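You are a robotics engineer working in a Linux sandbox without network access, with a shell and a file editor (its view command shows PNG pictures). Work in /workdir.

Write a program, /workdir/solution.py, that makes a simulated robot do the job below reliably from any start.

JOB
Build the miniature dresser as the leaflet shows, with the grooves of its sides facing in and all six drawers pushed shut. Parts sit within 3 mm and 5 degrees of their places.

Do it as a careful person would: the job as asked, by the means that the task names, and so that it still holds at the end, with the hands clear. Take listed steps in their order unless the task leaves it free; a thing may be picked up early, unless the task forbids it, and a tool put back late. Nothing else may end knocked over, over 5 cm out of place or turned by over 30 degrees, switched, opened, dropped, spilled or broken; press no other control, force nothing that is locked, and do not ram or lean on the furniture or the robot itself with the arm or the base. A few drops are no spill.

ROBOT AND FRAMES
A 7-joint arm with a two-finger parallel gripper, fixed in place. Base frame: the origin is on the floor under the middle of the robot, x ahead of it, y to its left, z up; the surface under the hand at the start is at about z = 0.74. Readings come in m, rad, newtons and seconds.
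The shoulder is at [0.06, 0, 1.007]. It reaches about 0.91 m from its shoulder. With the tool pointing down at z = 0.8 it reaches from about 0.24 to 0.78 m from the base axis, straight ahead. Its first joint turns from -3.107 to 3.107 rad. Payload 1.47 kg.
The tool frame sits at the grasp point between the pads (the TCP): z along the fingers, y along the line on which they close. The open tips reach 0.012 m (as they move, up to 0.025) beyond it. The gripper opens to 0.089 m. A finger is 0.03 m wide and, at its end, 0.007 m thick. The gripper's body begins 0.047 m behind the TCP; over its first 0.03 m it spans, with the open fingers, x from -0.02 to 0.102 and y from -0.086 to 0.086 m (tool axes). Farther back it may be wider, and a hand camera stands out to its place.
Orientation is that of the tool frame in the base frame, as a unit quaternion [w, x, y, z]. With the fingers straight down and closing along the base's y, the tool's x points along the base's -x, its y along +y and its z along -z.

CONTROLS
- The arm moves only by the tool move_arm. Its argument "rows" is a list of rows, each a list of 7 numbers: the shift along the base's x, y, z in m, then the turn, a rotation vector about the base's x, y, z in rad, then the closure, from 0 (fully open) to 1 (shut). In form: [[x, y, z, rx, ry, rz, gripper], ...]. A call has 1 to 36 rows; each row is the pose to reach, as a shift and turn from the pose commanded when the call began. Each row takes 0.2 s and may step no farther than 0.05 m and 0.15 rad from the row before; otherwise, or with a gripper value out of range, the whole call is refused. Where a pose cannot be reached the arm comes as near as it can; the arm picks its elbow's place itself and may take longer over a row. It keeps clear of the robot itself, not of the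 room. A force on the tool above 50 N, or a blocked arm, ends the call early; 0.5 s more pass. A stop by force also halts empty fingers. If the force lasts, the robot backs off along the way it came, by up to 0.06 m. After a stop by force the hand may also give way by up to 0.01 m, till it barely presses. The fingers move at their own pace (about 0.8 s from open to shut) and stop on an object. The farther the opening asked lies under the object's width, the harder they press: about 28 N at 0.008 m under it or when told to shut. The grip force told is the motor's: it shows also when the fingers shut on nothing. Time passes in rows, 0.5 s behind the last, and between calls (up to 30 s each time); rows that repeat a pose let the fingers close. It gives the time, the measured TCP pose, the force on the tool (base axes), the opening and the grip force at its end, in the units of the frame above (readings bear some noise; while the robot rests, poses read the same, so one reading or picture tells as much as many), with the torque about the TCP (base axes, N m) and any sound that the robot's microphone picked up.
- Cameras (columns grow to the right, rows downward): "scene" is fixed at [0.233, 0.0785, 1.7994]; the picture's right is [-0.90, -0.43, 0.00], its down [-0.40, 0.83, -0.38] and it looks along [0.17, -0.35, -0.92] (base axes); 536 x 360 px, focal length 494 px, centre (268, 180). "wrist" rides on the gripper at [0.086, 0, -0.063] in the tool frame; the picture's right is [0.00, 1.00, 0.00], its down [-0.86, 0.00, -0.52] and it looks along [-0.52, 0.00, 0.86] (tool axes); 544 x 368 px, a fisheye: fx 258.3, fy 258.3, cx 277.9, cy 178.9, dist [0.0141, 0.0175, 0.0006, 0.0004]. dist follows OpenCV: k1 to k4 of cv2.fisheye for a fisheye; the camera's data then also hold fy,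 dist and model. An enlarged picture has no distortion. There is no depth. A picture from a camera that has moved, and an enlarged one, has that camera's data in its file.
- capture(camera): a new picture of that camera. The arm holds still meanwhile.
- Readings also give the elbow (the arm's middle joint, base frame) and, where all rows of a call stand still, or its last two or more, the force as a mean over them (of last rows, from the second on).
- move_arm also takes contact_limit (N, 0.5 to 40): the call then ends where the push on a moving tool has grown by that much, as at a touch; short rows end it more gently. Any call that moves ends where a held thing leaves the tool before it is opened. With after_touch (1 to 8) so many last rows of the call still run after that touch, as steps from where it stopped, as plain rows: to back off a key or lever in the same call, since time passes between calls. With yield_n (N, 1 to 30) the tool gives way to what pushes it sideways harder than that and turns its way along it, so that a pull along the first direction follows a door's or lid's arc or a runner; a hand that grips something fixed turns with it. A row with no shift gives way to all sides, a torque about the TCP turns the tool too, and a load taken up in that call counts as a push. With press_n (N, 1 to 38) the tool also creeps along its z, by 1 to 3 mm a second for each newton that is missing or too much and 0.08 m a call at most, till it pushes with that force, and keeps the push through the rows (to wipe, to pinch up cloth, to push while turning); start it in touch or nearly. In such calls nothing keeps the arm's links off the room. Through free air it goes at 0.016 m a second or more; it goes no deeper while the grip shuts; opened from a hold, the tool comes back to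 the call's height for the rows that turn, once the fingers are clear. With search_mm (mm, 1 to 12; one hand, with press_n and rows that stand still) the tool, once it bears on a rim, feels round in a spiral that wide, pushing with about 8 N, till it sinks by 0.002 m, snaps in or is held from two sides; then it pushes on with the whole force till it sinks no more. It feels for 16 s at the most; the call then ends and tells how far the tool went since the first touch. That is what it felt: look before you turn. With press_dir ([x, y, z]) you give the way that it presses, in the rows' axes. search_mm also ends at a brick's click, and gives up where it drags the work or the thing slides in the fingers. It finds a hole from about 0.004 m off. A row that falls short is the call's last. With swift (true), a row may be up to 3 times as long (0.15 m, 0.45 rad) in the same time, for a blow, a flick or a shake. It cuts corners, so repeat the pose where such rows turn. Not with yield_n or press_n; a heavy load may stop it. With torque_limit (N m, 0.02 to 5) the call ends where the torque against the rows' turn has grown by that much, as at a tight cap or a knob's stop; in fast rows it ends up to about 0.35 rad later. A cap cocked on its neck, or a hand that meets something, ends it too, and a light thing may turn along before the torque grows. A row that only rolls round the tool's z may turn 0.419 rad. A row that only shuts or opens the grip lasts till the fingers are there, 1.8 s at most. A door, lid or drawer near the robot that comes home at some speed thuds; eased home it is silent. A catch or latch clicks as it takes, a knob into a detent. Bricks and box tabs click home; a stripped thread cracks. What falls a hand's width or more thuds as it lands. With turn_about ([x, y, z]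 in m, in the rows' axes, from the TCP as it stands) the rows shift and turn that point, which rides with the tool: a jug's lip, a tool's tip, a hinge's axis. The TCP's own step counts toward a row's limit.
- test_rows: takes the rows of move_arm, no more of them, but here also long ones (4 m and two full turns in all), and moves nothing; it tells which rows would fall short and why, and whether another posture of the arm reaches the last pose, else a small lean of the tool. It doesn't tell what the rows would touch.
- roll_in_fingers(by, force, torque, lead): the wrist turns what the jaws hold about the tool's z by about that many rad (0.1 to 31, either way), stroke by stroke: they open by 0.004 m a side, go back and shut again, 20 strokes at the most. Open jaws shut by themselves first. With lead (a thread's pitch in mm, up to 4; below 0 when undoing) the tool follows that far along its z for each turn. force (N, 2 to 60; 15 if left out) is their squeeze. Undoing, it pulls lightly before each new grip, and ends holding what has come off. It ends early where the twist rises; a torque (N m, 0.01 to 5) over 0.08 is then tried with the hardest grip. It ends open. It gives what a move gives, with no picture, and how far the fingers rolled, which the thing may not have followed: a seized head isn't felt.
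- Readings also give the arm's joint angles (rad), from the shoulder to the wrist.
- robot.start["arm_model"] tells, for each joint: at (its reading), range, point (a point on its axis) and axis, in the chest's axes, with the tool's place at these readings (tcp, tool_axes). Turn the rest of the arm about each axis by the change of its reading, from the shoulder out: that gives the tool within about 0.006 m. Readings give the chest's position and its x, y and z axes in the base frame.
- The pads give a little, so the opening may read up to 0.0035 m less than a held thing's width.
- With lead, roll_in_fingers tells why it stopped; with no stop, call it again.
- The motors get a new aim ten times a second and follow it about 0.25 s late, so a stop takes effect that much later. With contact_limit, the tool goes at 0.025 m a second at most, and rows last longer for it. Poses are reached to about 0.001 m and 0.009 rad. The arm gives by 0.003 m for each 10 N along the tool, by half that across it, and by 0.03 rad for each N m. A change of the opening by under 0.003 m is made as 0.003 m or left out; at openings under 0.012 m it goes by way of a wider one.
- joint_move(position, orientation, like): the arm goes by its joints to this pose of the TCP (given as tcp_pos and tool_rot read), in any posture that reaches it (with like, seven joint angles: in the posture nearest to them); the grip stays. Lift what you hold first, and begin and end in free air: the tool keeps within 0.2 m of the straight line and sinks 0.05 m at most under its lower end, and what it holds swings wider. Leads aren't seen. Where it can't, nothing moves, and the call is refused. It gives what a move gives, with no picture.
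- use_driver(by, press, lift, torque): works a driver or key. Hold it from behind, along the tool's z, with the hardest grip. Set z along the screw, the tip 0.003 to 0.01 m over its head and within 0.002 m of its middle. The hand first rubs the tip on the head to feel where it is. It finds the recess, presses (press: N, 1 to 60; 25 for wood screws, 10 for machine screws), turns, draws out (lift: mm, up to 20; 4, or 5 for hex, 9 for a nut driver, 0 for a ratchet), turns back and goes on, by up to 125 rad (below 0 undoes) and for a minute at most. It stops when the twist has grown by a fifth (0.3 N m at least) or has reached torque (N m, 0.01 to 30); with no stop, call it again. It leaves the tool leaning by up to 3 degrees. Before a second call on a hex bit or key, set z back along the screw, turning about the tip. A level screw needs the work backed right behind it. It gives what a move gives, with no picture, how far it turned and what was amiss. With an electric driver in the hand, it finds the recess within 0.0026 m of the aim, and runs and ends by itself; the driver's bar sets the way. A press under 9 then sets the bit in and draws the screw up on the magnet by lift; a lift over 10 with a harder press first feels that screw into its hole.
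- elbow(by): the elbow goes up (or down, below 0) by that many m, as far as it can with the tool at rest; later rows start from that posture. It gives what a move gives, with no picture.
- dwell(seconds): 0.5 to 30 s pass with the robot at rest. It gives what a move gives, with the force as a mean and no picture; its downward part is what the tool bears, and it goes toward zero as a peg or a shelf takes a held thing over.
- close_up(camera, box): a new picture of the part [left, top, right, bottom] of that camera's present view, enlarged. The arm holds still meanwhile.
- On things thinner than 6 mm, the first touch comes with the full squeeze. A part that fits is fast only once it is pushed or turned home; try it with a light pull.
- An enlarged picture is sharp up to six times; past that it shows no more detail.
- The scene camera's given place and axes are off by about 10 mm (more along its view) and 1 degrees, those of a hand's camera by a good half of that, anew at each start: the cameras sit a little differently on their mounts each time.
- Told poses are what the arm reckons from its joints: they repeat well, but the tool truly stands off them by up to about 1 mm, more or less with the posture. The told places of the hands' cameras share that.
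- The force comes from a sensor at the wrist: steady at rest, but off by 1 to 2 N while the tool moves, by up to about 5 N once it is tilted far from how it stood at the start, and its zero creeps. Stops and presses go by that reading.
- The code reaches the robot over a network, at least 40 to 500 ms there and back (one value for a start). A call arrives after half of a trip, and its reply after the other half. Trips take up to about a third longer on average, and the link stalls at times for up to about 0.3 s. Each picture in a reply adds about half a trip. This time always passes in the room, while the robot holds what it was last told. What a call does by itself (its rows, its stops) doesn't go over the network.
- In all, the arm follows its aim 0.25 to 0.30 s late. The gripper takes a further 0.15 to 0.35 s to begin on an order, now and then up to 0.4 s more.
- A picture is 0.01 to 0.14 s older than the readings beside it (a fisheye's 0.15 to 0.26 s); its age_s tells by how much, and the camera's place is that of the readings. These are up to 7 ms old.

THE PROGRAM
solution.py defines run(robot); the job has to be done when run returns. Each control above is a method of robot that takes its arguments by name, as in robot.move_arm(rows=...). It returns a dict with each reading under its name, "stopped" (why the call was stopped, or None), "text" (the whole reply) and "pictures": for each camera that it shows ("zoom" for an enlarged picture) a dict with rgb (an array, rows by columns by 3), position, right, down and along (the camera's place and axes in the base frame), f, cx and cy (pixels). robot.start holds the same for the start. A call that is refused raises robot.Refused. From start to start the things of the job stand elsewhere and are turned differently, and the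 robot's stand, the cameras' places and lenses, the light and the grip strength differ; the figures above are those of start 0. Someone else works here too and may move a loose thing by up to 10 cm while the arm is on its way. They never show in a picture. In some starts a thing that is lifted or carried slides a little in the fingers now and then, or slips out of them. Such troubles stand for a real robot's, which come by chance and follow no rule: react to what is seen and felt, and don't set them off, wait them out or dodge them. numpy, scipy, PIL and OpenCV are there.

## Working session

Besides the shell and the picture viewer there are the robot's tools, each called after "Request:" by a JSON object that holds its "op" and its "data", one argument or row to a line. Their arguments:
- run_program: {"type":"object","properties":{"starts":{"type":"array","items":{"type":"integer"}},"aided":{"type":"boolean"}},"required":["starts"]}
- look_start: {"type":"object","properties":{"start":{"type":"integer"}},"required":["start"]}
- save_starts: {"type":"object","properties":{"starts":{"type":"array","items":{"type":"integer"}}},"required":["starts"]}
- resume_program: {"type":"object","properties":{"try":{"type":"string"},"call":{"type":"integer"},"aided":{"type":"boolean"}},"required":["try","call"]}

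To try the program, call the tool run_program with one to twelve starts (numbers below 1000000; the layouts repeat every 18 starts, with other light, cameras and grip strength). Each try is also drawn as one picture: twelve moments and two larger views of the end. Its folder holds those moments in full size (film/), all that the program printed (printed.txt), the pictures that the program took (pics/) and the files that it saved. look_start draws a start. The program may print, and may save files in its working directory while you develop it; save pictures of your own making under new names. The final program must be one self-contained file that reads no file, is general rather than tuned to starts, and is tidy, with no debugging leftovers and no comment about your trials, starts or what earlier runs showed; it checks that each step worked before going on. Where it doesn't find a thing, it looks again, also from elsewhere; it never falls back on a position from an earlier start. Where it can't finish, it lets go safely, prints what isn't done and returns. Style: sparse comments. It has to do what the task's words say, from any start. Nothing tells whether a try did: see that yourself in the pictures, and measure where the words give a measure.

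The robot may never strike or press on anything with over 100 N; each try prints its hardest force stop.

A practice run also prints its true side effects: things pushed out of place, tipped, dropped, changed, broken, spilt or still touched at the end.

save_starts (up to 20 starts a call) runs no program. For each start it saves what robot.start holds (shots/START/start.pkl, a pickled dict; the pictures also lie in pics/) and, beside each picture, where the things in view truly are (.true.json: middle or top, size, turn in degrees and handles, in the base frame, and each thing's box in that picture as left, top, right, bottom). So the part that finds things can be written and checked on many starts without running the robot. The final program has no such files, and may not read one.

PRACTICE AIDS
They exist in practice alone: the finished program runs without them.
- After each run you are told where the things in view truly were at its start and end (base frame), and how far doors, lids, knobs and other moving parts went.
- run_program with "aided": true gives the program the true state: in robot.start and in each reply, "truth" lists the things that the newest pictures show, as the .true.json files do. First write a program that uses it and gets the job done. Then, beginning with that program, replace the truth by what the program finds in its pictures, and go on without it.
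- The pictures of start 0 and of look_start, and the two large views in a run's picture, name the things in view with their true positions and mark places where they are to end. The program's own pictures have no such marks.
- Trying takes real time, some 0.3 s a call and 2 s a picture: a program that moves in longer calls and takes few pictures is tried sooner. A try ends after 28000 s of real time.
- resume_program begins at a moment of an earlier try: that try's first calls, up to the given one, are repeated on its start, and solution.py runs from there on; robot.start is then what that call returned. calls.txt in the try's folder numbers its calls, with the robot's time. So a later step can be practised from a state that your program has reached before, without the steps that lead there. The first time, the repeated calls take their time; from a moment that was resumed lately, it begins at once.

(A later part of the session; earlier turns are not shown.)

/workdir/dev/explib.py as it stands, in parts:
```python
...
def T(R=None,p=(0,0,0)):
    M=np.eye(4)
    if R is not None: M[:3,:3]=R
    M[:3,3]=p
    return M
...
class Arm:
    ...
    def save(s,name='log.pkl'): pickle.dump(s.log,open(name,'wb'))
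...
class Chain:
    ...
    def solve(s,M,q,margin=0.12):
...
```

View /workdir/tmp/m.png

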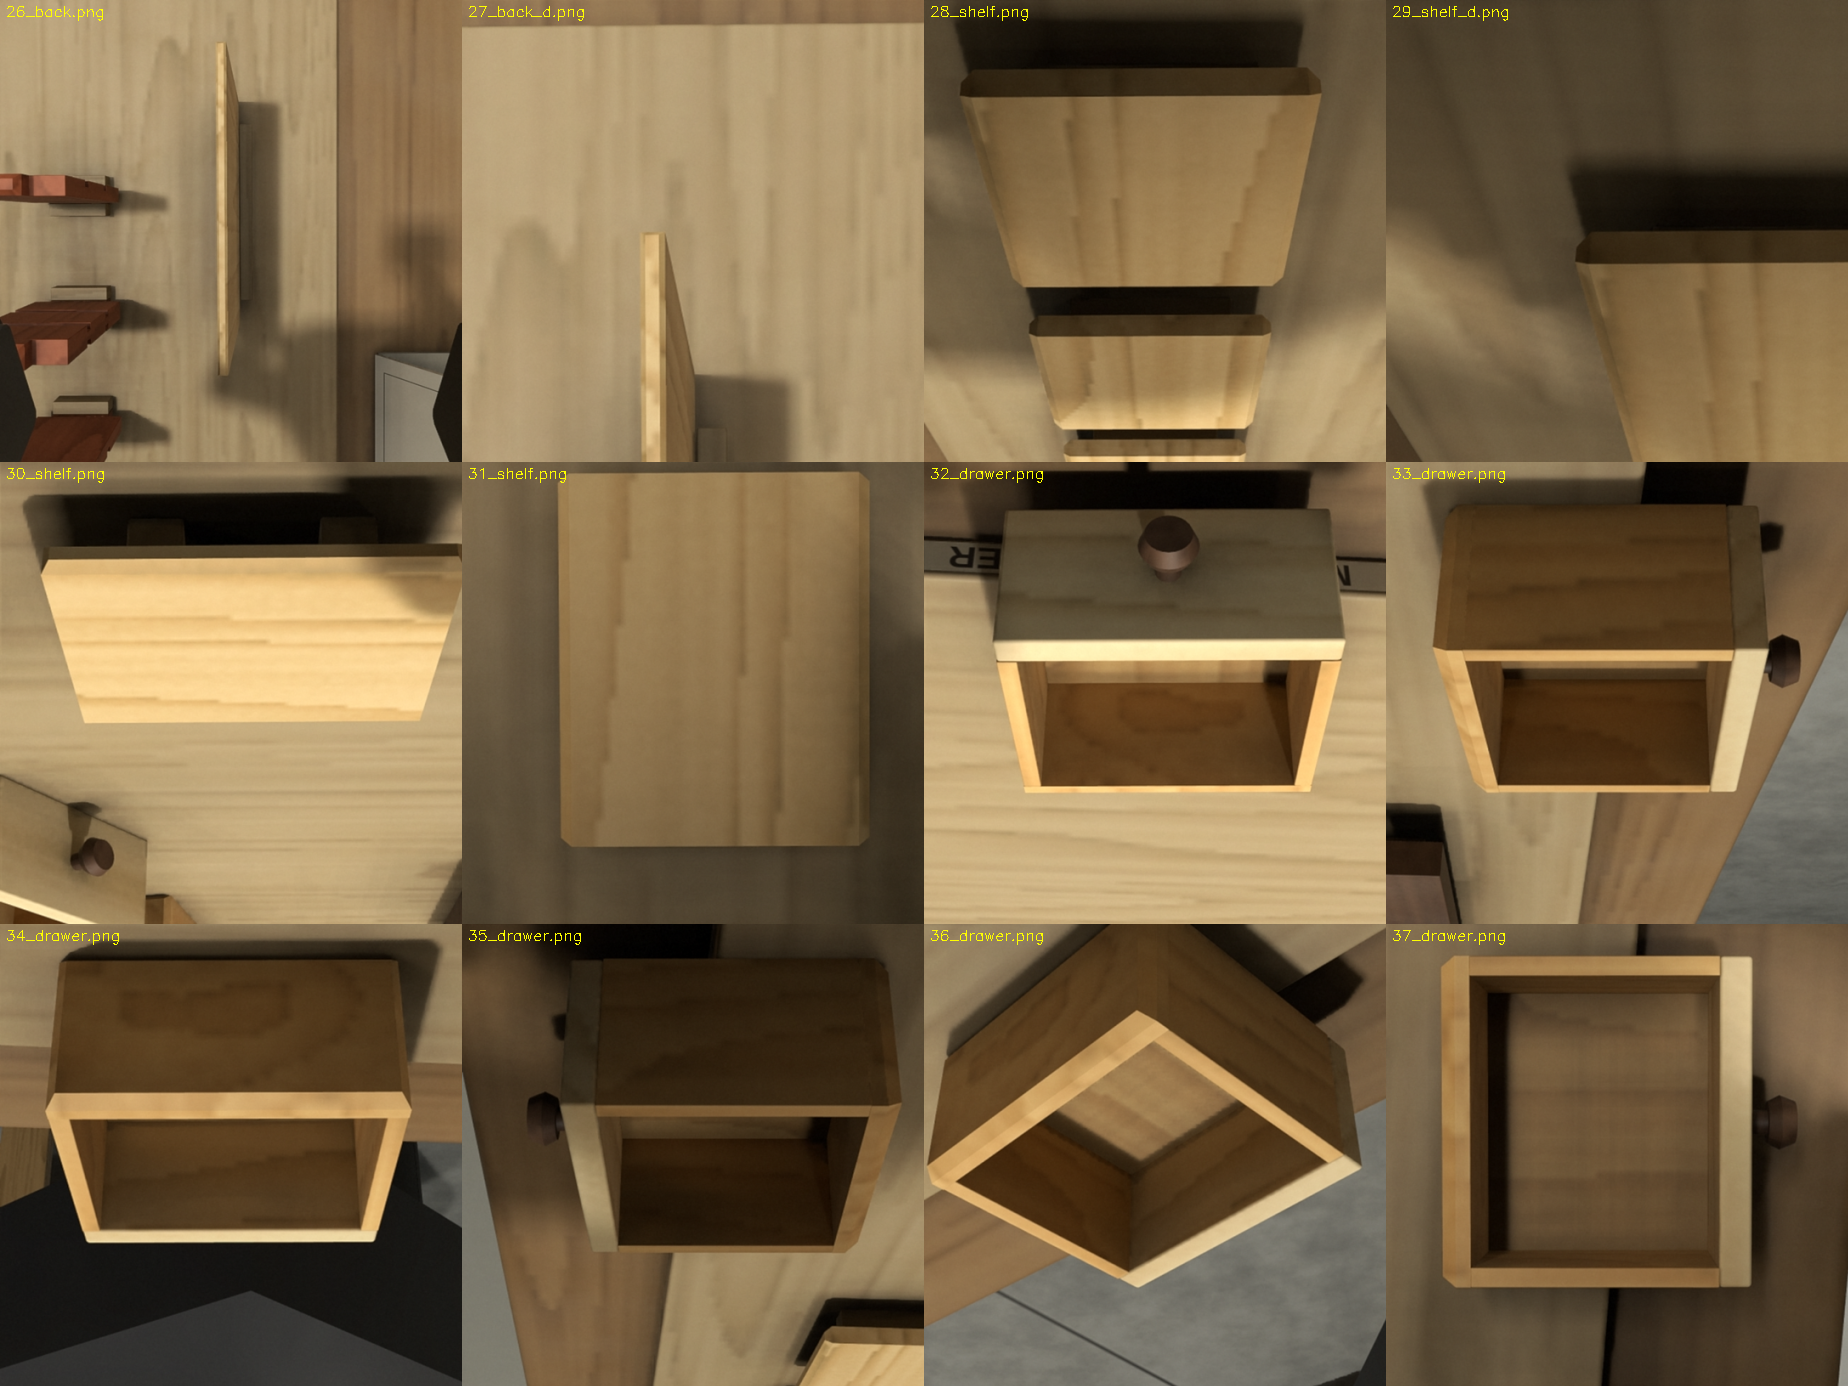

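```bash
cd /workdir; mkdir -p src; cat > src/10_geom.py <<'E'
"""Builds the miniature dresser: finds each part in pictures, fits it by sight and touch, and checks it."""
import itertools

import cv2
import numpy as np
from scipy.spatial import ConvexHull
from scipy.spatial.transform import Rotation

MM = 0.001
DEG = np.pi / 180
inv = np.linalg.inv
norm = np.linalg.norm


# ---------------------------------------------------------------- frames

def frame(rot=None, pos=(0, 0, 0)):
    m = np.eye(4)
    if rot is not None:
        m[:3, :3] = rot
    m[:3, 3] = pos
    return m


def shift(x=0.0, y=0.0, z=0.0):
    """A translation given in mm."""
    return frame(pos=(x * MM, y * MM, z * MM))


def turn(axis, degrees):
    return frame(Rotation.from_euler(axis, degrees, degrees=True).as_matrix())


def twist(d):
    return frame(cv2.Rodrigues(np.array(d[3:6], float))[0], d[:3])


def rotvec(m):
    return Rotation.from_matrix(m[:3, :3]).as_rotvec()


def apply(m, points):
    return points @ m[:3, :3].T + m[:3, 3]


def gap(a, b):
    """Distance (mm) and angle (degrees) between two poses."""
    d = inv(a) @ b
    return norm(d[:3, 3]) / MM, norm(rotvec(d)) / DEG


def spread(*values):
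    """Three lengths in mm and three angles in degrees, as a vector in m and rad."""
    return np.array(values, float) * np.repeat([MM, DEG], 3)


# ---------------------------------------------------------------- solids

class Solid:
    """A convex solid through rectangular sections (place along the axis, then the two other ranges; mm)."""

    def __init__(self, axis, *sections):
        rings = np.array([[np.insert([u[i], v[j]], axis, at) for i, j in ((0, 0), (1, 0), (1, 1), (0, 1))]
                          for at, u, v in sections], float) * MM
        self.points = rings.reshape(-1, 3)
        self.edges = np.array([(r[i - 1], r[i]) for r in rings for i in range(4)]
                              + [(a[i], b[i]) for a, b in zip(rings, rings[1:]) for i in range(4)])
        self.planes = np.unique(ConvexHull(self.points).equations.round(7), axis=0)

    def depth(self, points):
        """Negative inside; outside it is a lower bound of the distance."""
        return (points @ self.planes[:, :3].T + self.planes[:, 3]).max(axis=-1)

    def span(self, eye, points, grow):
        """Where each ray from the eye (0) to its point (1) enters and leaves the solid."""
        room = grow - self.planes[:, :3] @ eye - self.planes[:, 3]
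        rate = (points - eye) @ self.planes[:, :3].T
        t = room / np.where(np.abs(rate) < 1e-12, 1e-12, rate)
        return np.where(rate <= -1e-12, t, 0).max(axis=1), np.where(rate > -1e-12, t, 1).min(axis=1).clip(None, 1)


def pm(width, middle=0.0):
    return middle - width / 2, middle + width / 2


def box(x, y, z):
    return Solid(2, (z[0], x, y), (z[1], x, y))


class Shape:
    """Solids less holes, with short edge pieces for matching against pictures."""

    def __init__(self, solids, holes=()):
        self.solids, self.holes = list(solids), list(holes)
        self.corners = np.vstack([s.points for s in self.solids])
        self.middle = (self.corners.min(axis=0) + self.corners.max(axis=0)) / 2
        self.radius = norm(self.corners - self.middle, axis=1).max()
        self.segments = np.vstack([s.edges for s in self.solids + self.holes])
        lengths = norm(self.segments[:, 1] - self.segments[:, 0], axis=1)
        counts = np.ceil(lengths / MM - 1e-6).astype(int)
        edge = np.repeat(np.arange(len(counts)), counts)
        rank = np.concatenate([np.arange(n) for n in counts])
        share = (rank + 0.5) / counts[edge]
        along = (self.segments[edge, 1] - self.segments[edge, 0]) / lengths[edge, None]
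        points = self.segments[edge, 0] + along * (share * lengths[edge])[:, None]
        u = np.cross(along, [0.36, 0.48, 0.8])
        u /= norm(u, axis=1)[:, None]
        angles = np.arange(32) * np.pi / 16 + 0.05
        around = u[:, None] * np.cos(angles)[:, None] + np.cross(along, u)[:, None] * np.sin(angles)[:, None]
        wood = self.contains(points[:, None] + 0.08 * MM * around)
        bend = np.abs(wood.mean(axis=1) - 0.5) * 360
        keep = (bend > 15) & (bend < 170)
        keep &= np.isin(np.arange(len(keep)), np.unique(points.round(6), axis=0, return_index=True)[1])
        self.points, self.along, self.around, self.wood = points[keep], along[keep], around[keep], wood[keep]
        self.rank, self.edge, self.share = (rank - counts[edge] // 2)[keep], edge[keep], share[keep]
        self.bend = bend[keep]

    def contains(self, points):
        inside = np.any([s.depth(points) < 1e-7 for s in self.solids], axis=0)
        for hole in self.holes:
            inside &= hole.depth(points) > 0
        return inside

    def hides(self, eye, points):
        """Which points this shape hides from the eye (all in its own frame)."""
        hidden = np.zeros(len(points), bool)
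        cuts = [h.span(eye, points, 0.05 * MM) for h in self.holes]
        for solid in self.solids:
            a, b = solid.span(eye, points, -0.05 * MM)
            inside = b - a
            for c, d in cuts:
                inside = inside - (np.minimum(b, d) - np.maximum(a, c)).clip(0)
            hidden |= inside > 1e-4
        return hidden


E
cat > src/30_vision.py <<'E'
# ---------------------------------------------------------------- pictures

class View:
    """A picture with its camera's pose in the base frame and, for the wrist camera, the tool's."""

    def __init__(self, picture, tool=None, opening=0.0):
        self.rgb, self.tool, self.opening = picture["rgb"], tool, opening
        self.f, self.centre = picture["f"], np.array([picture["cx"], picture["cy"]]) - 0.5
        self.fisheye = np.array(picture["dist"]) if picture.get("model") == "fisheye" else None
        rot = Rotation.from_matrix(np.c_[picture["right"], picture["down"], picture["along"]]).as_matrix()
        self.told = self.pose = frame(rot, picture["position"])
        self.size = np.array(self.rgb.shape[1::-1])
        self.smooth = cv2.GaussianBlur(self.rgb.astype(np.float32), (0, 0), 0.7)

    def mounted(self, error):
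        """The camera's pose once the error of its mount (tool frame) is allowed for."""
        return self.tool @ error @ inv(self.tool) @ self.told

    def pixels(self, points):
        """Pixels of points given in the camera's frame."""
        if self.fisheye is None:
            return points[:, :2] / points[:, 2:].clip(1e-3) * self.f + self.centre
        r = norm(points[:, :2], axis=1).clip(1e-9)
        t = np.arctan2(r, points[:, 2])
        t = t * (1 + sum(k * t ** (2 * i + 2) for i, k in enumerate(self.fisheye)))
        return points[:, :2] * (t / r)[:, None] * self.f + self.centre

    def project(self, points):
        return self.pixels(apply(inv(self.pose), np.atleast_2d(points)))

    def within(self, pixels, margin=3):
        ok = ((pixels > margin) & (pixels < self.size - 1 - margin)).all(axis=-1)
        if self.fisheye is not None:
            ok &= norm(pixels - self.centre, axis=-1) < 1.05 * self.f
        return ok

    def sample(self, pixels):
        flat = pixels.reshape(pixels.shape[0], -1, 2).astype(np.float32)
        colours = cv2.remap(self.smooth, flat, None, cv2.INTER_LINEAR, borderMode=cv2.BORDER_REPLICATE)
        return colours.reshape(*pixels.shape[:-1], 3)


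class Trace:
    """The visible edge pieces of a shape in one view, with the picture's edges found across each."""

    def __init__(self, view, shape, seen_from, covers, reach):
        self.view, self.reach = view, reach
        eye = inv(seen_from)[:3, 3]
        pixels = view.pixels(apply(seen_from, shape.points))
        step = view.pixels(apply(seen_from, shape.points + MM * shape.along)) - pixels
        scale = norm(step, axis=1)
        stride = np.round(7 / scale.clip(0.3)).clip(1).astype(int)
        index = np.flatnonzero((shape.rank % stride == 0) & (scale > 0.25) & view.within(pixels))
        index = index[~shape.hides(eye, shape.points[index])]
        for other, seen in covers:
            back = inv(seen)
            index = index[~other.hides(back[:3, 3], apply(back @ seen_from, shape.points[index]))]
        self.index, self.points, self.pixels = index, shape.points[index], pixels[index]
        tangent = step[index] / scale[index, None]
        self.normal = tangent[:, ::-1] * [-1, 1]
        beyond = np.einsum("nkd,nd->nk", shape.around[index], self.points - eye).argmax(axis=1)
        outline = ~shape.wood[index, beyond]
        self.weight = np.where(outline, 1.0, np.where(shape.bend[index] > 50, 0.6, 0.3))
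        self.weight *= np.where(shape.wood[index].mean(axis=1) > 0.5, 0.4, 1.0)
        self.strength = self.place = np.zeros((0, 2 * reach + 1))
        if len(index):
            self.scan(tangent, np.minimum(3.0, 0.5 * (scale * stride)[index]))

    def scan(self, tangent, half):
        offsets = np.arange(-self.reach - 2, self.reach + 3)
        grid = (self.pixels[:, None, None] + offsets[:, None, None] * self.normal[:, None, None]
                + np.linspace(-1, 1, 5)[:, None] * (tangent * half[:, None])[:, None, None])
        colour = self.view.sample(grid).mean(axis=2)
        slope = norm(colour[:, 2:] - colour[:, :-2], axis=2)
        level = (colour[:, 2:] + colour[:, :-2]).mean(axis=2) / 2
        left, mid, right = slope[:, :-2], slope[:, 1:-1], slope[:, 2:]
        contrast = (mid - 1.5).clip(0) / (level[:, 1:-1] + 25)
        peak = (mid > left) & (mid >= right) & self.view.within(grid[:, 2:-2, 2], 1)
        self.strength = peak * contrast ** 2 / (contrast ** 2 + 0.09 ** 2)
        self.place = offsets[2:-2] + peak * 0.5 * (right - left) / (2 * mid - left - right).clip(1e-6)

    def offsets(self, seen_from):
        return ((self.view.pixels(apply(seen_from, self.points)) - self.pixels) * self.normal).sum(axis=1)


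class Fit:
    """Fits parameters to pictures. Each sight is (view, shape, parameters -> pose in the camera, covers)."""

    def __init__(self, sights, sigma, start=None, search=True):
        self.sights, self.sigma = sights, np.asarray(sigma, float)
        self.d = np.zeros(len(self.sigma)) if start is None else np.array(start, float)
        self.support, self.count, self.error = 0.0, 0, self.sigma
        if search and self.trace(None):
            self.search()
            if self.trace(6):
                self.search(0.25)
        for widths in ((2.5, 1.8, 1.3), (1.3, 1.0, 0.8, 0.8)):
            if self.trace(7):
                for width in widths:
                    self.refine(width)

    def trace(self, reach):
        """Looks across the edges as they now lie, and takes their motion as linear in the parameters."""
        traces, rates = [], []
        nudges = 0.01 * np.diag(self.sigma)
        if reach is None:
            if not self.trace(1):
                return False
            reach = int(np.clip(3 * np.percentile(norm(self.rate, axis=1), 90), 6, 90))
        for view, shape, seen_from, covers in self.sights:
            t = Trace(view, shape, seen_from(self.d), covers, reach)
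            traces.append(t)
            rates.append(np.transpose([t.offsets(seen_from(self.d + n)) for n in nudges]) * 100)
        self.traces, self.reach, self.rate, self.at = traces, reach, np.vstack(rates), self.d / self.sigma
        self.strength, self.place = np.vstack([t.strength for t in traces]), np.vstack([t.place for t in traces])
        self.weight = np.concatenate([t.weight for t in traces])
        self.count = len(self.weight)
        return self.count >= 8

    def table(self, width):
        """For each edge piece and offset, how well a picture edge bears it out."""
        best = self.strength.copy()
        for k in range(1, int(2.5 * width) + 1):
            fade = np.exp(-0.5 * (k / width) ** 2)
            best[:, k:] = np.maximum(best[:, k:], fade * self.strength[:, :-k])
            best[:, :-k] = np.maximum(best[:, :-k], fade * self.strength[:, k:])
        return np.pad(best * self.weight[:, None], ((0, 0), (1, 1))).astype(np.float32)

    def search(self, size=1.0):
        """Random search that narrows down on several of its best guesses at once."""
        rng = np.random.default_rng(0)
        rows = np.arange(0, self.count, 1 + self.count // 350)
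        rate, n = self.rate[rows], len(self.at)
        gain, axes = np.linalg.eigh(rate.T @ rate / len(rows))
        pixels = np.sqrt(gain.clip(1e-9))
        width = max(1.0, min(self.reach / 8, size * pixels.max() / 2.5))
        steps = np.minimum(1.3 * size, self.reach / 2 / pixels)
        seeds, each = self.at[None], 6000
        while True:
            guesses = seeds[:, None] + (rng.normal(size=(len(seeds), each, n)) * steps) @ axes.T
            guesses = np.vstack([seeds, guesses.reshape(-1, n)])
            cells = np.rint((guesses - self.at) @ rate.T).astype(int).clip(-self.reach - 1, self.reach + 1)
            score = self.table(width)[rows, cells + self.reach + 1].sum(axis=1) / self.weight[rows].sum()
            order = np.argsort(0.004 * (guesses ** 2).sum(axis=1) - score)[:300]
            seeds = guesses[order[:1]]
            for g in guesses[order]:
                if len(seeds) < 10 and norm((seeds - g) @ axes * pixels, axis=1).min() > 1.5 * width:
                    seeds = np.vstack([seeds, g])
            if width < 0.8:
                break
            steps, each, width = np.minimum(0.7 * size, 0.8 * width / pixels), 350, 0.75 * width
        self.d = seeds[0] * self.sigma

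    def refine(self, width):
        x = self.d / self.sigma
        miss = self.place - (self.rate @ (x - self.at))[:, None]
        vote = self.strength * np.exp(-0.5 * (miss / width) ** 2)
        best = np.arange(self.count), vote.argmax(axis=1)
        self.miss, self.vote = miss[best], vote[best]
        w = self.vote * self.weight / 2.0 ** 2
        information = self.rate.T @ (self.rate * w[:, None]) + np.eye(len(x))
        self.d = (x + np.linalg.solve(information, self.rate.T @ (w * self.miss) - x)) * self.sigma
        self.error = np.sqrt(np.diag(inv(information))) * self.sigma
        self.support = float(self.vote @ self.weight / self.weight.sum())


E
cat > dev/shapes_fit.py <<'E'
import sys,pickle
exec(open('/workdir/src/10_geom.py').read()); exec(open('/workdir/src/30_vision.py').read())
np.set_printoptions(precision=2,suppress=True,linewidth=170)
def base(p):
    W,D,H,sx,sy,sw,dw,sl,gy,gw,gl=p
    return [box(pm(W),pm(D),(-H,0))],[box(pm(w,x),pm(sl,sy),(-11,1)) for x,w in((-sx,sw),(0,dw),(sx,sw))]+[box(pm(gl),pm(gw,gy),(-9,1))]
base0=[146.5,65,19,60.5,-3,8.6,10.6,31,24.5,4.6,130.6]
def top(p):
    W,D,H,sx,sy,sw,dw,sl,rx,ry,rl,rw=p
    return [box(pm(W),pm(D),(0,H))],[box(pm(w,x),pm(sl,sy),(-1,H+1)) for x,w in((-sx,sw),(0,dw),(sx,sw))]+[box(pm(rl,x),pm(rw,ry),(2,H+1)) for x in(-rx,rx)]
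top0=[144,58,9,60.5,-2,8.8,10.8,21,30,19.5,14.6,5.6]
def side(p,both=False):
    t,D,H,lo,bw,hi,tw,c,ch,g1,g2,gh,gd=p
    s=[box(pm(t),pm(D),(0,H)),Solid(2,(-lo,pm(t-2*c),pm(bw-2*c)),(-lo+ch,pm(t),pm(bw)),(0,pm(t),pm(bw))),
       Solid(2,(H,pm(t),pm(tw)),(H+hi-ch,pm(t),pm(tw)),(H+hi,pm(t-2*c),pm(tw-2*c)))]
    xs=[(t/2-gd,t/2+1)]+([(-t/2-1,-t/2+gd)] if both else [])
    return s,[box(x,pm(D+2),pm(gh,g)) for x in xs for g in(g1,g2)]
side0=[8,48,92,11,30,10,20,1.6,3,30,62,5,3]
def back(p):
    W,t,H,c,ch=p
    return [Solid(2,(0,pm(W-2*c),pm(t-2*c)),(ch,pm(W),pm(t)),(H-ch,pm(W),pm(t)),(H,pm(W-2*c),pm(t-2*c)))],[]
back0=[130,4,102,.8,2]
def shelf(p):
    W,D,t,cx,cz,ch=p
    return [Solid(1,(-D/2,pm(W-2*cx),pm(t-2*cz)),(-D/2+ch,pm(W),pm(t)),(D/2-ch,pm(W),pm(t)),(D/2,pm(W-2*cx),pm(t-2*cz)))],[]
shelf0=[57,48,4,1.1,.9,1.8]
def drawer(p):
    W,D,H,cx,cz,ch,wall,fw,rw,kz,kr,kl=p
    return [Solid(1,(-D/2,pm(W),(0,H)),(D/2-ch,pm(W),(0,H)),(D/2,pm(W-2*cx),(cz,H-cz)))],[box(pm(W-2*wall),(-D/2+fw,D/2-rw),(3,H+1))]
drawer0=[51,48,26,1.5,1.5,2.2,3,5,4.3,13,4,8]
def rail(p):
    W,t,lo,rx,rl,*hs=p
    xs=np.linspace(0,W/2,len(hs)); xs=np.r_[-xs[:0:-1],xs]; hs=np.r_[hs[:0:-1],hs]
    return [Solid(0,(a,pm(t),(0,h)),(b,pm(t),(0,k))) for a,b,h,k in zip(xs,xs[1:],hs,hs[1:])]+[box(pm(rl,x),pm(t),(-lo,0)) for x in(-rx,rx)],[]
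rail0=[124,5,9,30,14,20,19,16.5,13.5,11.5,11,11]
def segs(sh): return np.vstack([s.edges for s in sh[0]+sh[1]])
def load(run):
    L=pickle.load(open(f'/workdir/runs/{run}/log.pkl','rb'))
    for l in L: l['v']=View(l['pic'],l['tool'],l['w'])
    return L
def draw(tr,seen=None,sc=1):
    im=cv2.resize(np.ascontiguousarray(tr.view.rgb[...,::-1]),None,fx=sc,fy=sc,interpolation=cv2.INTER_CUBIC)
    px=tr.pixels if seen is None else tr.view.pixels(apply(seen,tr.points))
    for p in px: cv2.circle(im,tuple(np.int32(((p+.5)*sc-.5)*16)),12,(0,255,0),-1,cv2.LINE_AA,4)
    return im
def mont(ims,cols,out,sc=1):
    h=max(i.shape[0] for i in ims); w=max(i.shape[1] for i in ims); rows=-(-len(ims)//cols)
    m=np.zeros((rows*h,cols*w,3),np.uint8)
    for k,im in enumerate(ims): m[k//cols*h:k//cols*h+im.shape[0],k%cols*w:k%cols*w+im.shape[1]]=im
    cv2.imwrite(out,cv2.resize(m,None,fx=sc,fy=sc,interpolation=cv2.INTER_AREA))
def shapefit(build,p0,items,psig,iters=6,covers=None,fix=()):
    """items: list of [view, seen_from]; each has own pose; returns params"""
    from scipy.optimize import least_squares
    p=np.array(p0,float); p0=np.array(p0,float)
    for it in range(iters):
        sh=Shape(*build(p)); obs=[]
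        for k,item in enumerate(items):
            v,S=item[:2]; cov=item[2] if len(item)>2 else []
            tr=Trace(v,sh,S,cov,8); wd=[4,3,2,1.5,1,1,1,1][it]
            vote=tr.strength*np.exp(-.5*(tr.place/wd)**2); b=np.arange(len(vote)),vote.argmax(1)
            obs.append((tr,tr.pixels+tr.normal*tr.place[b][:,None],np.sqrt(vote[b]*tr.weight)))
        def res(x):
            sg=segs(build(x[:len(p)])); r=[(x[:len(p)]-p0)/psig*.5]
            for k,(tr,tgt,w) in enumerate(obs):
                e=sh.edge[tr.index]; s=sh.share[tr.index][:,None]; P=sg[e,0]*(1-s)+sg[e,1]*s
                d=x[len(p)+6*k:len(p)+6*k+6]
                px=tr.view.pixels(apply(items[k][1]@twist(d*1e-3),P)); r.append(((px-tgt)*tr.normal).sum(1)*w); r.append(d*[.3,.3,.3,.1,.1,.1])
            return np.concatenate(r)
        x=np.r_[p,np.zeros(6*len(items))]; r0=res(x); J=np.array([(res(x+1e-2*e)-r0)*100 for e in np.eye(len(x))]).T
        dx=np.linalg.lstsq(J,-r0,rcond=None)[0]; x=x+dx; p=x[:len(p)]
        for k in range(len(items)): items[k][1]=items[k][1]@twist(x[len(p)+6*k:len(p)+6*k+6]*1e-3)
        sd=np.sqrt(np.diag(inv(J.T@J)))[:len(p)]*.5
    print(build.__name__,p,'\n   sd',sd,'rms',res(x*np.r_[np.ones(len(p)),np.zeros(len(x)-len(p))]).std(), 'support',np.array([(w**2).sum()/t.weight.sum() for t,_,w in obs]))
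    return p,[draw(t) for t,_,_ in obs]
E
cat > tmp/fit1.py <<'E'
exec(open('dev/shapes_fit.py').read())
import time
L=load('006_start14'); K=frame(pos=(0.168,0.486,0.749))@turn('z',-45)
B=K@shift(175,155,19); sh=Shape(*base(base0)); items=[]
for l in L[:9]:
    v=l['v']; S=inv(v.told)@B; t=time.time()
    f=Fit([(v,sh,lambda d:S@twist(d),[])],spread(6,6,3,.7,.7,1.5)); print(f.d*1000,f.support,f.count,time.time()-t)
    items.append([v,S@twist(f.d)])
ps=np.ones(11); ps[0]=1e-3
p,ims=shapefit(base,base0,items,ps); mont(ims[:6],3,'tmp/m.png')
from scipy.optimize import least_squares
def res(x,mode):
    D=twist(x[:6]); Bp=B@twist(x[6:12]); r=[]
    C0=inv(items[0][0].tool)@items[0][0].told
    for v,S in items:
        S=S.copy(); S[:3,3]*=1+x[12]
        C=v.mounted(D) if mode==0 else v.tool@D@C0
        e=inv(Bp)@C@S; r+=[*e[:3,3]*1000,*rotvec(e)*100]
    return np.array(r)
for mode in (0,1):
    s=least_squares(res,np.zeros(13),args=(mode,)); print(s.x*1000,s.fun.std()); print(s.fun.reshape(-1,6))
E
python3 tmp/fit1.py
```

```text
[  6.42  -0.47   4.56  -4.24 -14.58   7.  ] 0.7928155022359681 345 0.17914533615112305
[  7.1   -1.21   0.44  -3.4  -18.59  11.09] 0.7648170210969863 274 0.12137389183044434
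[-0.62  7.03  3.72  2.18 -3.51  8.04] 0.6958496125109993 362 0.10868000984191895
[-8.82  0.26  4.45  4.09  7.8   8.7 ] 0.6927404044084311 346 0.14781999588012695
[-2.34 -7.88 -1.38 -5.64 -1.82 10.36] 0.7381289432632095 290 0.12469625473022461
[  3.72  -6.13   2.37  -9.83 -12.27   7.36] 0.8186127663882905 360 0.13492870330810547
[  5.2    4.92   2.75   9.54 -12.47   8.59] 0.7018263987049633 328 0.1354835033416748
[-6.14  6.09  2.86  7.78  4.87  9.26] 0.7174706061312887 329 0.13949370384216309
[ 9.04 -1.28  7.85 -1.73 -0.69  6.67] 0.7894866235693534 213 0.08749175071716309
base [146.5   65.3   19.73  60.62  -2.94   6.91   9.91  31.79  24.15   4.78 130.44] 
   sd [0.   0.02 0.05 0.1  0.05 0.2  0.09 0.09 0.02 0.05 0.23] rms 0.22579811470061134 support [0.92 0.8  0.74 0.75 0.95 0.86 0.79 0.82 0.83]
[ -1.9   -0.17  -9.3    1.86 -12.98  14.77  -1.13  -0.22   2.98  -0.18   0.29  -4.98  41.57] 0.4034838024082832
[[-0.24  0.3   0.46  0.68 -0.34 -0.06]
 [ 0.19 -0.21  0.18 -0.27 -0.34  0.08]
 [-0.24 -0.44 -0.31 -0.36  0.06  0.15]
 [ 0.06  0.11  0.74  0.    0.09  0.11]
 [-0.55  0.14 -0.76  0.34 -0.1  -0.06]
 [-0.16  0.12 -0.01 -0.08 -0.08 -0.1 ]
 [-0.04 -0.29 -0.23  0.92  0.35 -0.2 ]
 [ 0.13 -0.2  -0.2   0.04 -0.68  0.1 ]
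 [ 0.85  0.47  0.13 -1.28  1.02 -0.02]]
[ -2.21   0.39  -9.56   3.57 -13.41  15.47  -1.67  -0.45   2.97   1.1    1.29  -5.27  41.93] 0.40903754747147303
[[-0.15  0.17  0.48  0.74 -0.39 -0.03]
 [ 0.18  0.01  0.4  -0.15 -0.26  0.2 ]
 [-0.4  -0.43 -0.16 -0.29  0.19  0.16]
 [ 0.34  0.16  0.54  0.06 -0.1   0.14]
 [-0.7   0.15 -0.7   0.36  0.01 -0.02]
 [-0.15  0.05  0.01 -0.14 -0.15 -0.15]
 [-0.   -0.27 -0.28  0.87  0.35 -0.19]
 [-0.04 -0.2  -0.42 -0.06 -0.62  0.04]
 [ 0.93  0.37  0.13 -1.38  0.96 -0.15]]
```

View /workdir/tmp/m.png

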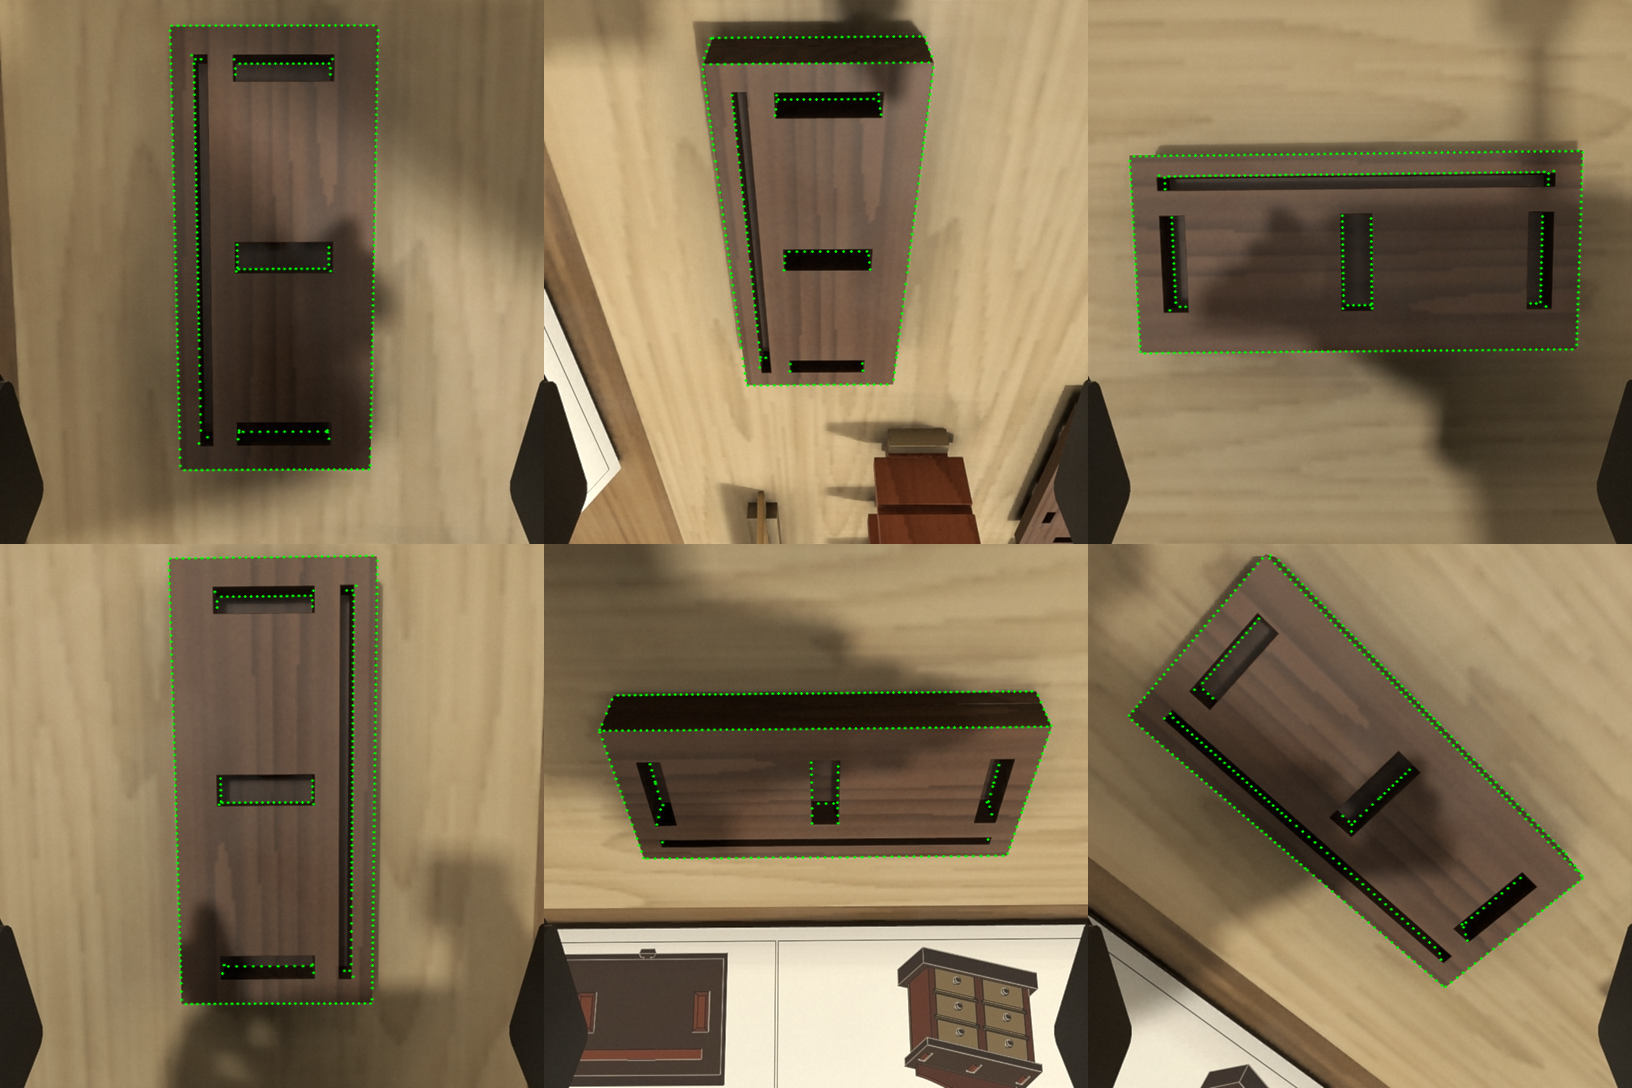

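```bash
cd /workdir; python3 - <<'E'
s=open('dev/shapes_fit.py').read()
s=s.replace("(-11,1))","(-11,0))").replace("(-9,1))","(-9,0))").replace("(-1,H+1))","(0,H))").replace("(2,H+1))","(2,H))").replace("(3,H+1)","(3,H)")
s=s.replace("(t/2-gd,t/2+1)","(t/2-gd,t/2)").replace("(-t/2-1,-t/2+gd)","(-t/2,-t/2+gd)").replace("pm(D+2)","pm(D)")
open('dev/shapes_fit.py','w').write(s)
E
cat > tmp/fit1.py <<'E'
exec(open('dev/shapes_fit.py').read())
from scipy.optimize import least_squares
runs=[('006_start14',frame(pos=(0.168,0.486,0.749))@turn('z',-45),range(9),range(9,13)),('004_start13',frame(pos=(0.312,0.225,0.749))@turn('z',-90),range(1,7),range(7,12))]
def init(L,K,idx,sh,P):
    items=[]
    for i in idx:
        v=L[i]['v']; S=inv(v.told)@K@P
        f=Fit([(v,sh,lambda d:S@twist(d),[])],spread(6,6,3,.7,.7,1.5)); items.append([v,S@twist(f.d)])
    return items
Ls=[load(r[0]) for r in runs]
IB=[init(L,r[1],r[2],Shape(*base(base0)),shift(175,155,19)) for L,r in zip(Ls,runs)]
IT=[init(L,r[1],r[3],Shape(*top(top0)),shift(0,0,9)) for L,r in zip(Ls,runs)]
ps=np.ones(11); ps[0]=1e-3
pb,ims=shapefit(base,base0,IB[0]+IB[1],ps)
ps=np.ones(12); ps[0]=1e-3
pt,ims2=shapefit(top,top0,IT[0]+IT[1],ps); mont(ims[1:4]+ims2[:3],3,'tmp/m.png',.8)
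def res(x,k):
    D=twist(x[:6]); r=[]; K=runs[k][1]
    for items,P,sc in ((IB[k],K@shift(175,155,19)@twist(x[6:12]),x[18]),(IT[k],K@shift(0,0,9)@twist(x[12:18]),0)):
      for v,S in items:
        S=S.copy(); S[:3,3]*=1+sc
        e=inv(P)@v.mounted(D)@S; r+=[*e[:3,3]*1000,*rotvec(e)*100]
    return np.array(r)
for k in (0,1):
    s=least_squares(res,np.zeros(19),args=(k,)); print(s.x[:18].reshape(3,6)*1000,s.x[18]*1000,s.fun.std()); print(s.fun.reshape(-1,6))
    np.save(f'tmp/D{k}.npy',s.x[:6])
E
python3 tmp/fit1.py
```

```text
base [146.5   65.38  19.64  60.36  -2.98   8.26  10.35  32.17  23.37   4.43 129.43] 
   sd [0.   0.01 0.03 0.01 0.01 0.01 0.02 0.02 0.01 0.01 0.06] rms 0.24890343985463764 support [0.91 0.83 0.83 0.82 0.94 0.9  0.81 0.59 0.87 0.93 0.86 0.88 0.82 0.77 0.95]
top [144.    58.1    8.84  61.01  -1.99   8.38  10.56  20.64  30.96  18.98  14.52   5.58] 
   sd [0.   0.02 0.03 0.01 0.02 0.02 0.03 0.03 0.02 0.02 0.05 0.03] rms 0.28933106230631334 support [0.81 0.81 0.79 0.9  0.8  0.89 0.83 0.84 0.83]
[[ -6.34  -1.54  -2.47  -4.75  -3.02   5.62]
 [  0.05  -0.22   3.06 -13.46  -7.45   3.01]
 [ -0.52  -1.52   0.6    3.61  -1.61   2.46]] 0.06943117263306803 1.324582697902643
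[[-0.73  0.78  0.56  0.52 -0.18 -0.34]
 [ 0.2  -0.05 -0.05  0.51 -0.07  0.27]
 [-1.86  0.37  0.06  1.26 -0.12 -0.11]
 [-1.72 -0.42  0.78  1.46  1.35 -0.11]
 [-1.36 -1.37 -0.41  0.62  1.11  0.27]
 [-0.4   0.03  0.13 -0.1   0.73 -0.07]
 [-0.68  0.93  0.71  1.31 -0.45 -0.02]
 [ 6.32 -0.14 -3.29 -6.83 -2.08  0.47]
 [ 0.22 -0.14  1.51  1.24 -0.28 -0.35]
 [ 0.22  0.66  0.37 -0.09 -0.6  -0.2 ]
 [-0.13  0.19 -0.01  0.78 -0.73 -0.1 ]
 [-0.32 -0.92 -0.08  0.28  0.82 -0.12]
 [ 0.23  0.07 -0.29 -0.97  0.51  0.42]]
[[-6.73 -2.25 -1.59  2.59 -6.63  1.26]
 [ 0.23  0.24  1.33  0.11  0.69  0.83]
 [ 0.24 -0.87  0.46 -8.   -0.59  0.25]] 11.06381289807139 0.24097449141732258
[[-0.04 -0.06 -0.31 -0.24 -0.15 -0.05]
 [-0.03  0.09  0.26  0.22 -0.1  -0.05]
 [-0.09 -0.07 -0.16 -0.13 -0.12 -0.09]
 [ 0.13  0.13 -0.05 -0.99 -0.12 -0.02]
 [ 0.14 -0.25  0.45  1.05  0.59  0.23]
 [-0.11  0.16 -0.2   0.09 -0.1  -0.02]
 [-0.18  0.03  0.06 -0.15 -0.14 -0.01]
 [ 0.11 -0.02 -0.13  0.29  0.03 -0.01]
 [ 0.07  0.03 -0.11 -0.24  0.34  0.07]
 [-0.09 -0.08  0.17 -0.04 -0.06  0.01]
 [ 0.09  0.03  0.01  0.14 -0.17 -0.06]]
```

View /workdir/tmp/m.png

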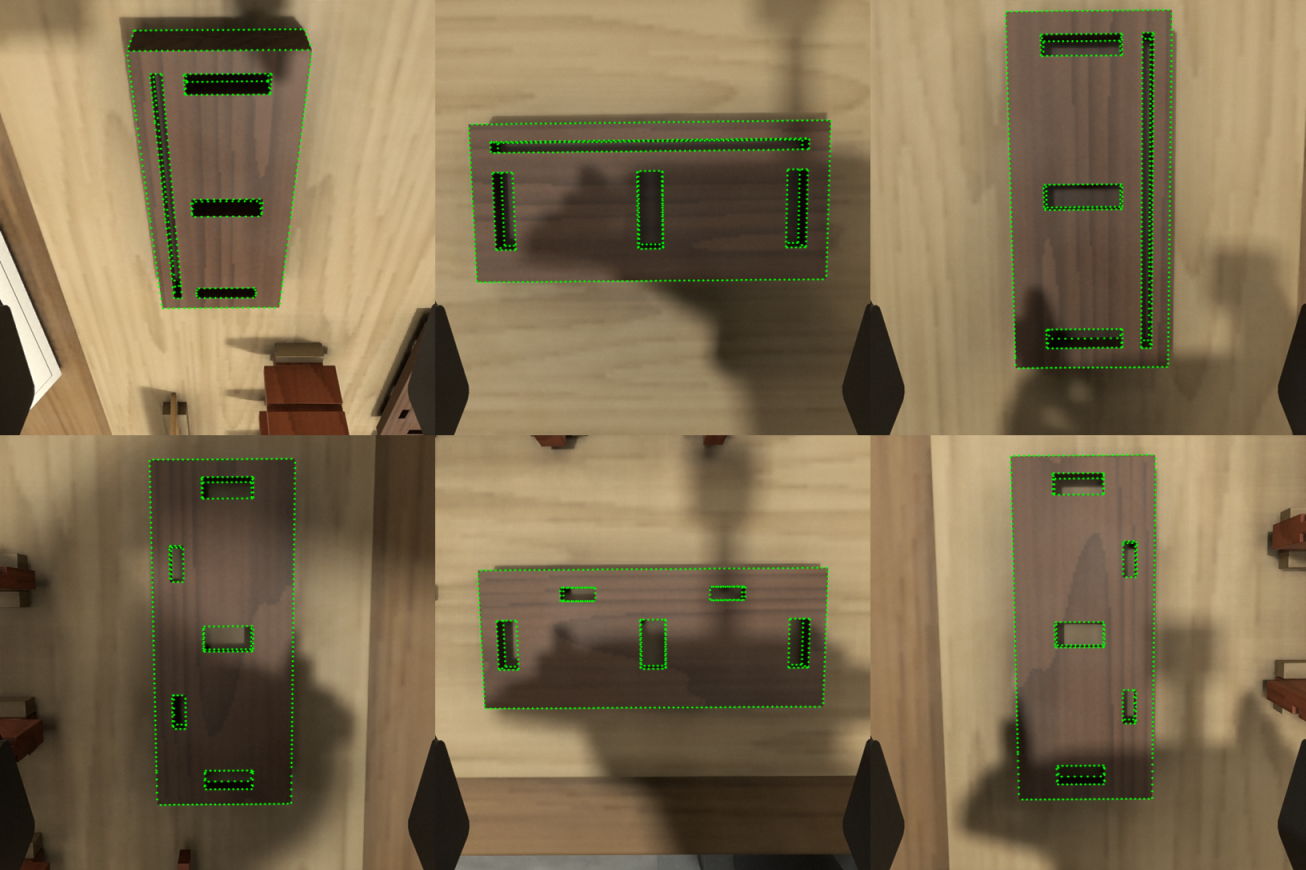

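```bash
cd /workdir
cat > tmp/fit2.py <<'E'
exec(open('dev/shapes_fit.py').read())
runs=[('006_start14',frame(pos=(0.168,0.486,0.749))@turn('z',-45)),('004_start13',frame(pos=(0.312,0.225,0.749))@turn('z',-90))]
Ls=[load(r[0]) for r in runs]; Ds=[np.load(f'tmp/D{k}.npy') for k in (0,1)]
Ds[0][2]=-0.001
def init(k,idx,sh,P,cov=(),sg=(2,2,2,1,1,1.5)):
    items=[]
    for i in idx:
        v=Ls[k][i]['v']; C=inv(v.mounted(twist(Ds[k])))@runs[k][1]; S=C@P; cv=[(s,C@p) for s,p in cov]
        f=Fit([(v,sh,lambda d:S@twist(d),cv)],spread(*sg)); items.append([v,S@twist(f.d),cv]); print(i,f.d*1000,round(f.support,2))
    return items
which=sys.argv[1]
if which=='side':
    side0=[8,48,92,11,32,10,20,1.5,3,30.5,62,4.6,3]
    hold=Shape([box((4.3,10.3),pm(32),(0,9)),box((-10.3,-4.3),pm(32),(0,9))])
    P=shift(25,103,11); cov=[(hold,shift(25,103,0))]
    it=init(0,[16,17,18,19,20,21,22,25],Shape(*side(side0)),P,cov)+init(1,[13,14,15,16,19],Shape(*side(side0)),P,cov)
    ps=np.ones(13); ps[1]=1e-3
    p,ims=shapefit(side,side0,it,ps,8); mont(ims[:8],4,'tmp/m.png',.9)
if which=='drawer':
    t=[t for t in Ls[0][37]['truth'] if 'mini' in t['name'] and abs(t['centre'][0]-.242)<.002][0]
    P=inv(runs[0][1])@frame(pos=t['centre'])@turn('z',t['yaw'])@shift(0,4,-13)
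    it=init(0,range(32,38),Shape(*drawer(drawer0)),P)+init(1,[22,23],Shape(*drawer(drawer0)),shift(425,103,0))
    ps=np.ones(12); ps[0]=1e-3
    p,ims=shapefit(drawer,drawer0,it,ps,8)
    for v,S,_ in it[:6]: print((inv(P)@inv(runs[0][1])@v.mounted(twist(Ds[0]))@S)[:3,3]*1000)
    it=init(0,range(28,32),Shape(*shelf(shelf0)),shift(310,-2,11))
    ps=np.ones(6); ps[1]=1e-3
    p,ims2=shapefit(shelf,shelf0,it,ps,8); mont(ims+ims2,4,'tmp/m.png',.8)
if which=='rail':
    P=shift(-160,18,9); rail0[3]=31
    hold=Shape([box(pm(80),(2.8,8.8),(0,7)),box(pm(80),(-8.8,-2.8),(0,7))]); cov=[(hold,shift(-160,18,0))]
    it=init(0,[13,14,15],Shape(*rail(rail0)),P,cov)
    ps=np.ones(12); ps[0]=1e-3
    p,ims=shapefit(rail,rail0,it,ps,8)
    P=shift(-95,193,0)@turn('x',3)
    it=init(0,[26,27,16,25],Shape(*back(back0)),P)+init(1,[13,16,19],Shape(*back(back0)),P)
    ps=np.ones(5); ps[0]=1e-3
    p,ims2=shapefit(back,back0,it,ps,8); mont(ims+ims2[:5],4,'tmp/m.png',.8)
E
python3 tmp/fit2.py side
```

```text
16 [-2.2  -2.28  0.04 -7.11 -8.02 -0.24] 0.67
17 [-2.26 -2.21 -1.29 -6.85 -5.2   5.88] 0.6
18 [ -3.64  -2.49  -0.16 -10.48  17.35  13.48] 0.58
19 [-2.73 -2.23  0.38 -7.04 19.43  8.21] 0.72
20 [-0.68  2.08 -1.39  2.53  0.97  2.56] 0.76
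21 [-0.65 -0.64 -0.96 -0.97  0.17  6.84] 0.8
22 [-0.79 -0.41  0.43 -2.13  2.22  6.07] 0.86
25 [-1.98  0.16 -2.3   2.5   3.84  8.75] 0.77
13 [-1.7  -0.27 -0.08  3.51 13.67 -8.25] 0.68
14 [-0.44  1.13 -0.81  5.09  2.08  1.97] 0.71
15 [-0.38  1.14 -0.81  5.17  1.81  2.53] 0.72
16 [-0.28  0.87 -0.98  6.    2.32  1.96] 0.75
19 [ 0.02 -0.57 -0.2   2.12  4.56 -0.24] 0.74
side [ 7.98 48.   90.18 10.71 32.18 10.15 20.05  1.98  2.99 29.74 61.39  5.11  2.92] 
   sd [0.01 0.   0.08 0.07 0.05 0.02 0.03 0.02 0.02 0.05 0.07 0.01 0.02] rms 0.21687099508559698 support [0.9  0.9  0.91 0.92 0.83 0.91 0.88 0.86 0.84 0.79 0.8  0.82 0.84]
```

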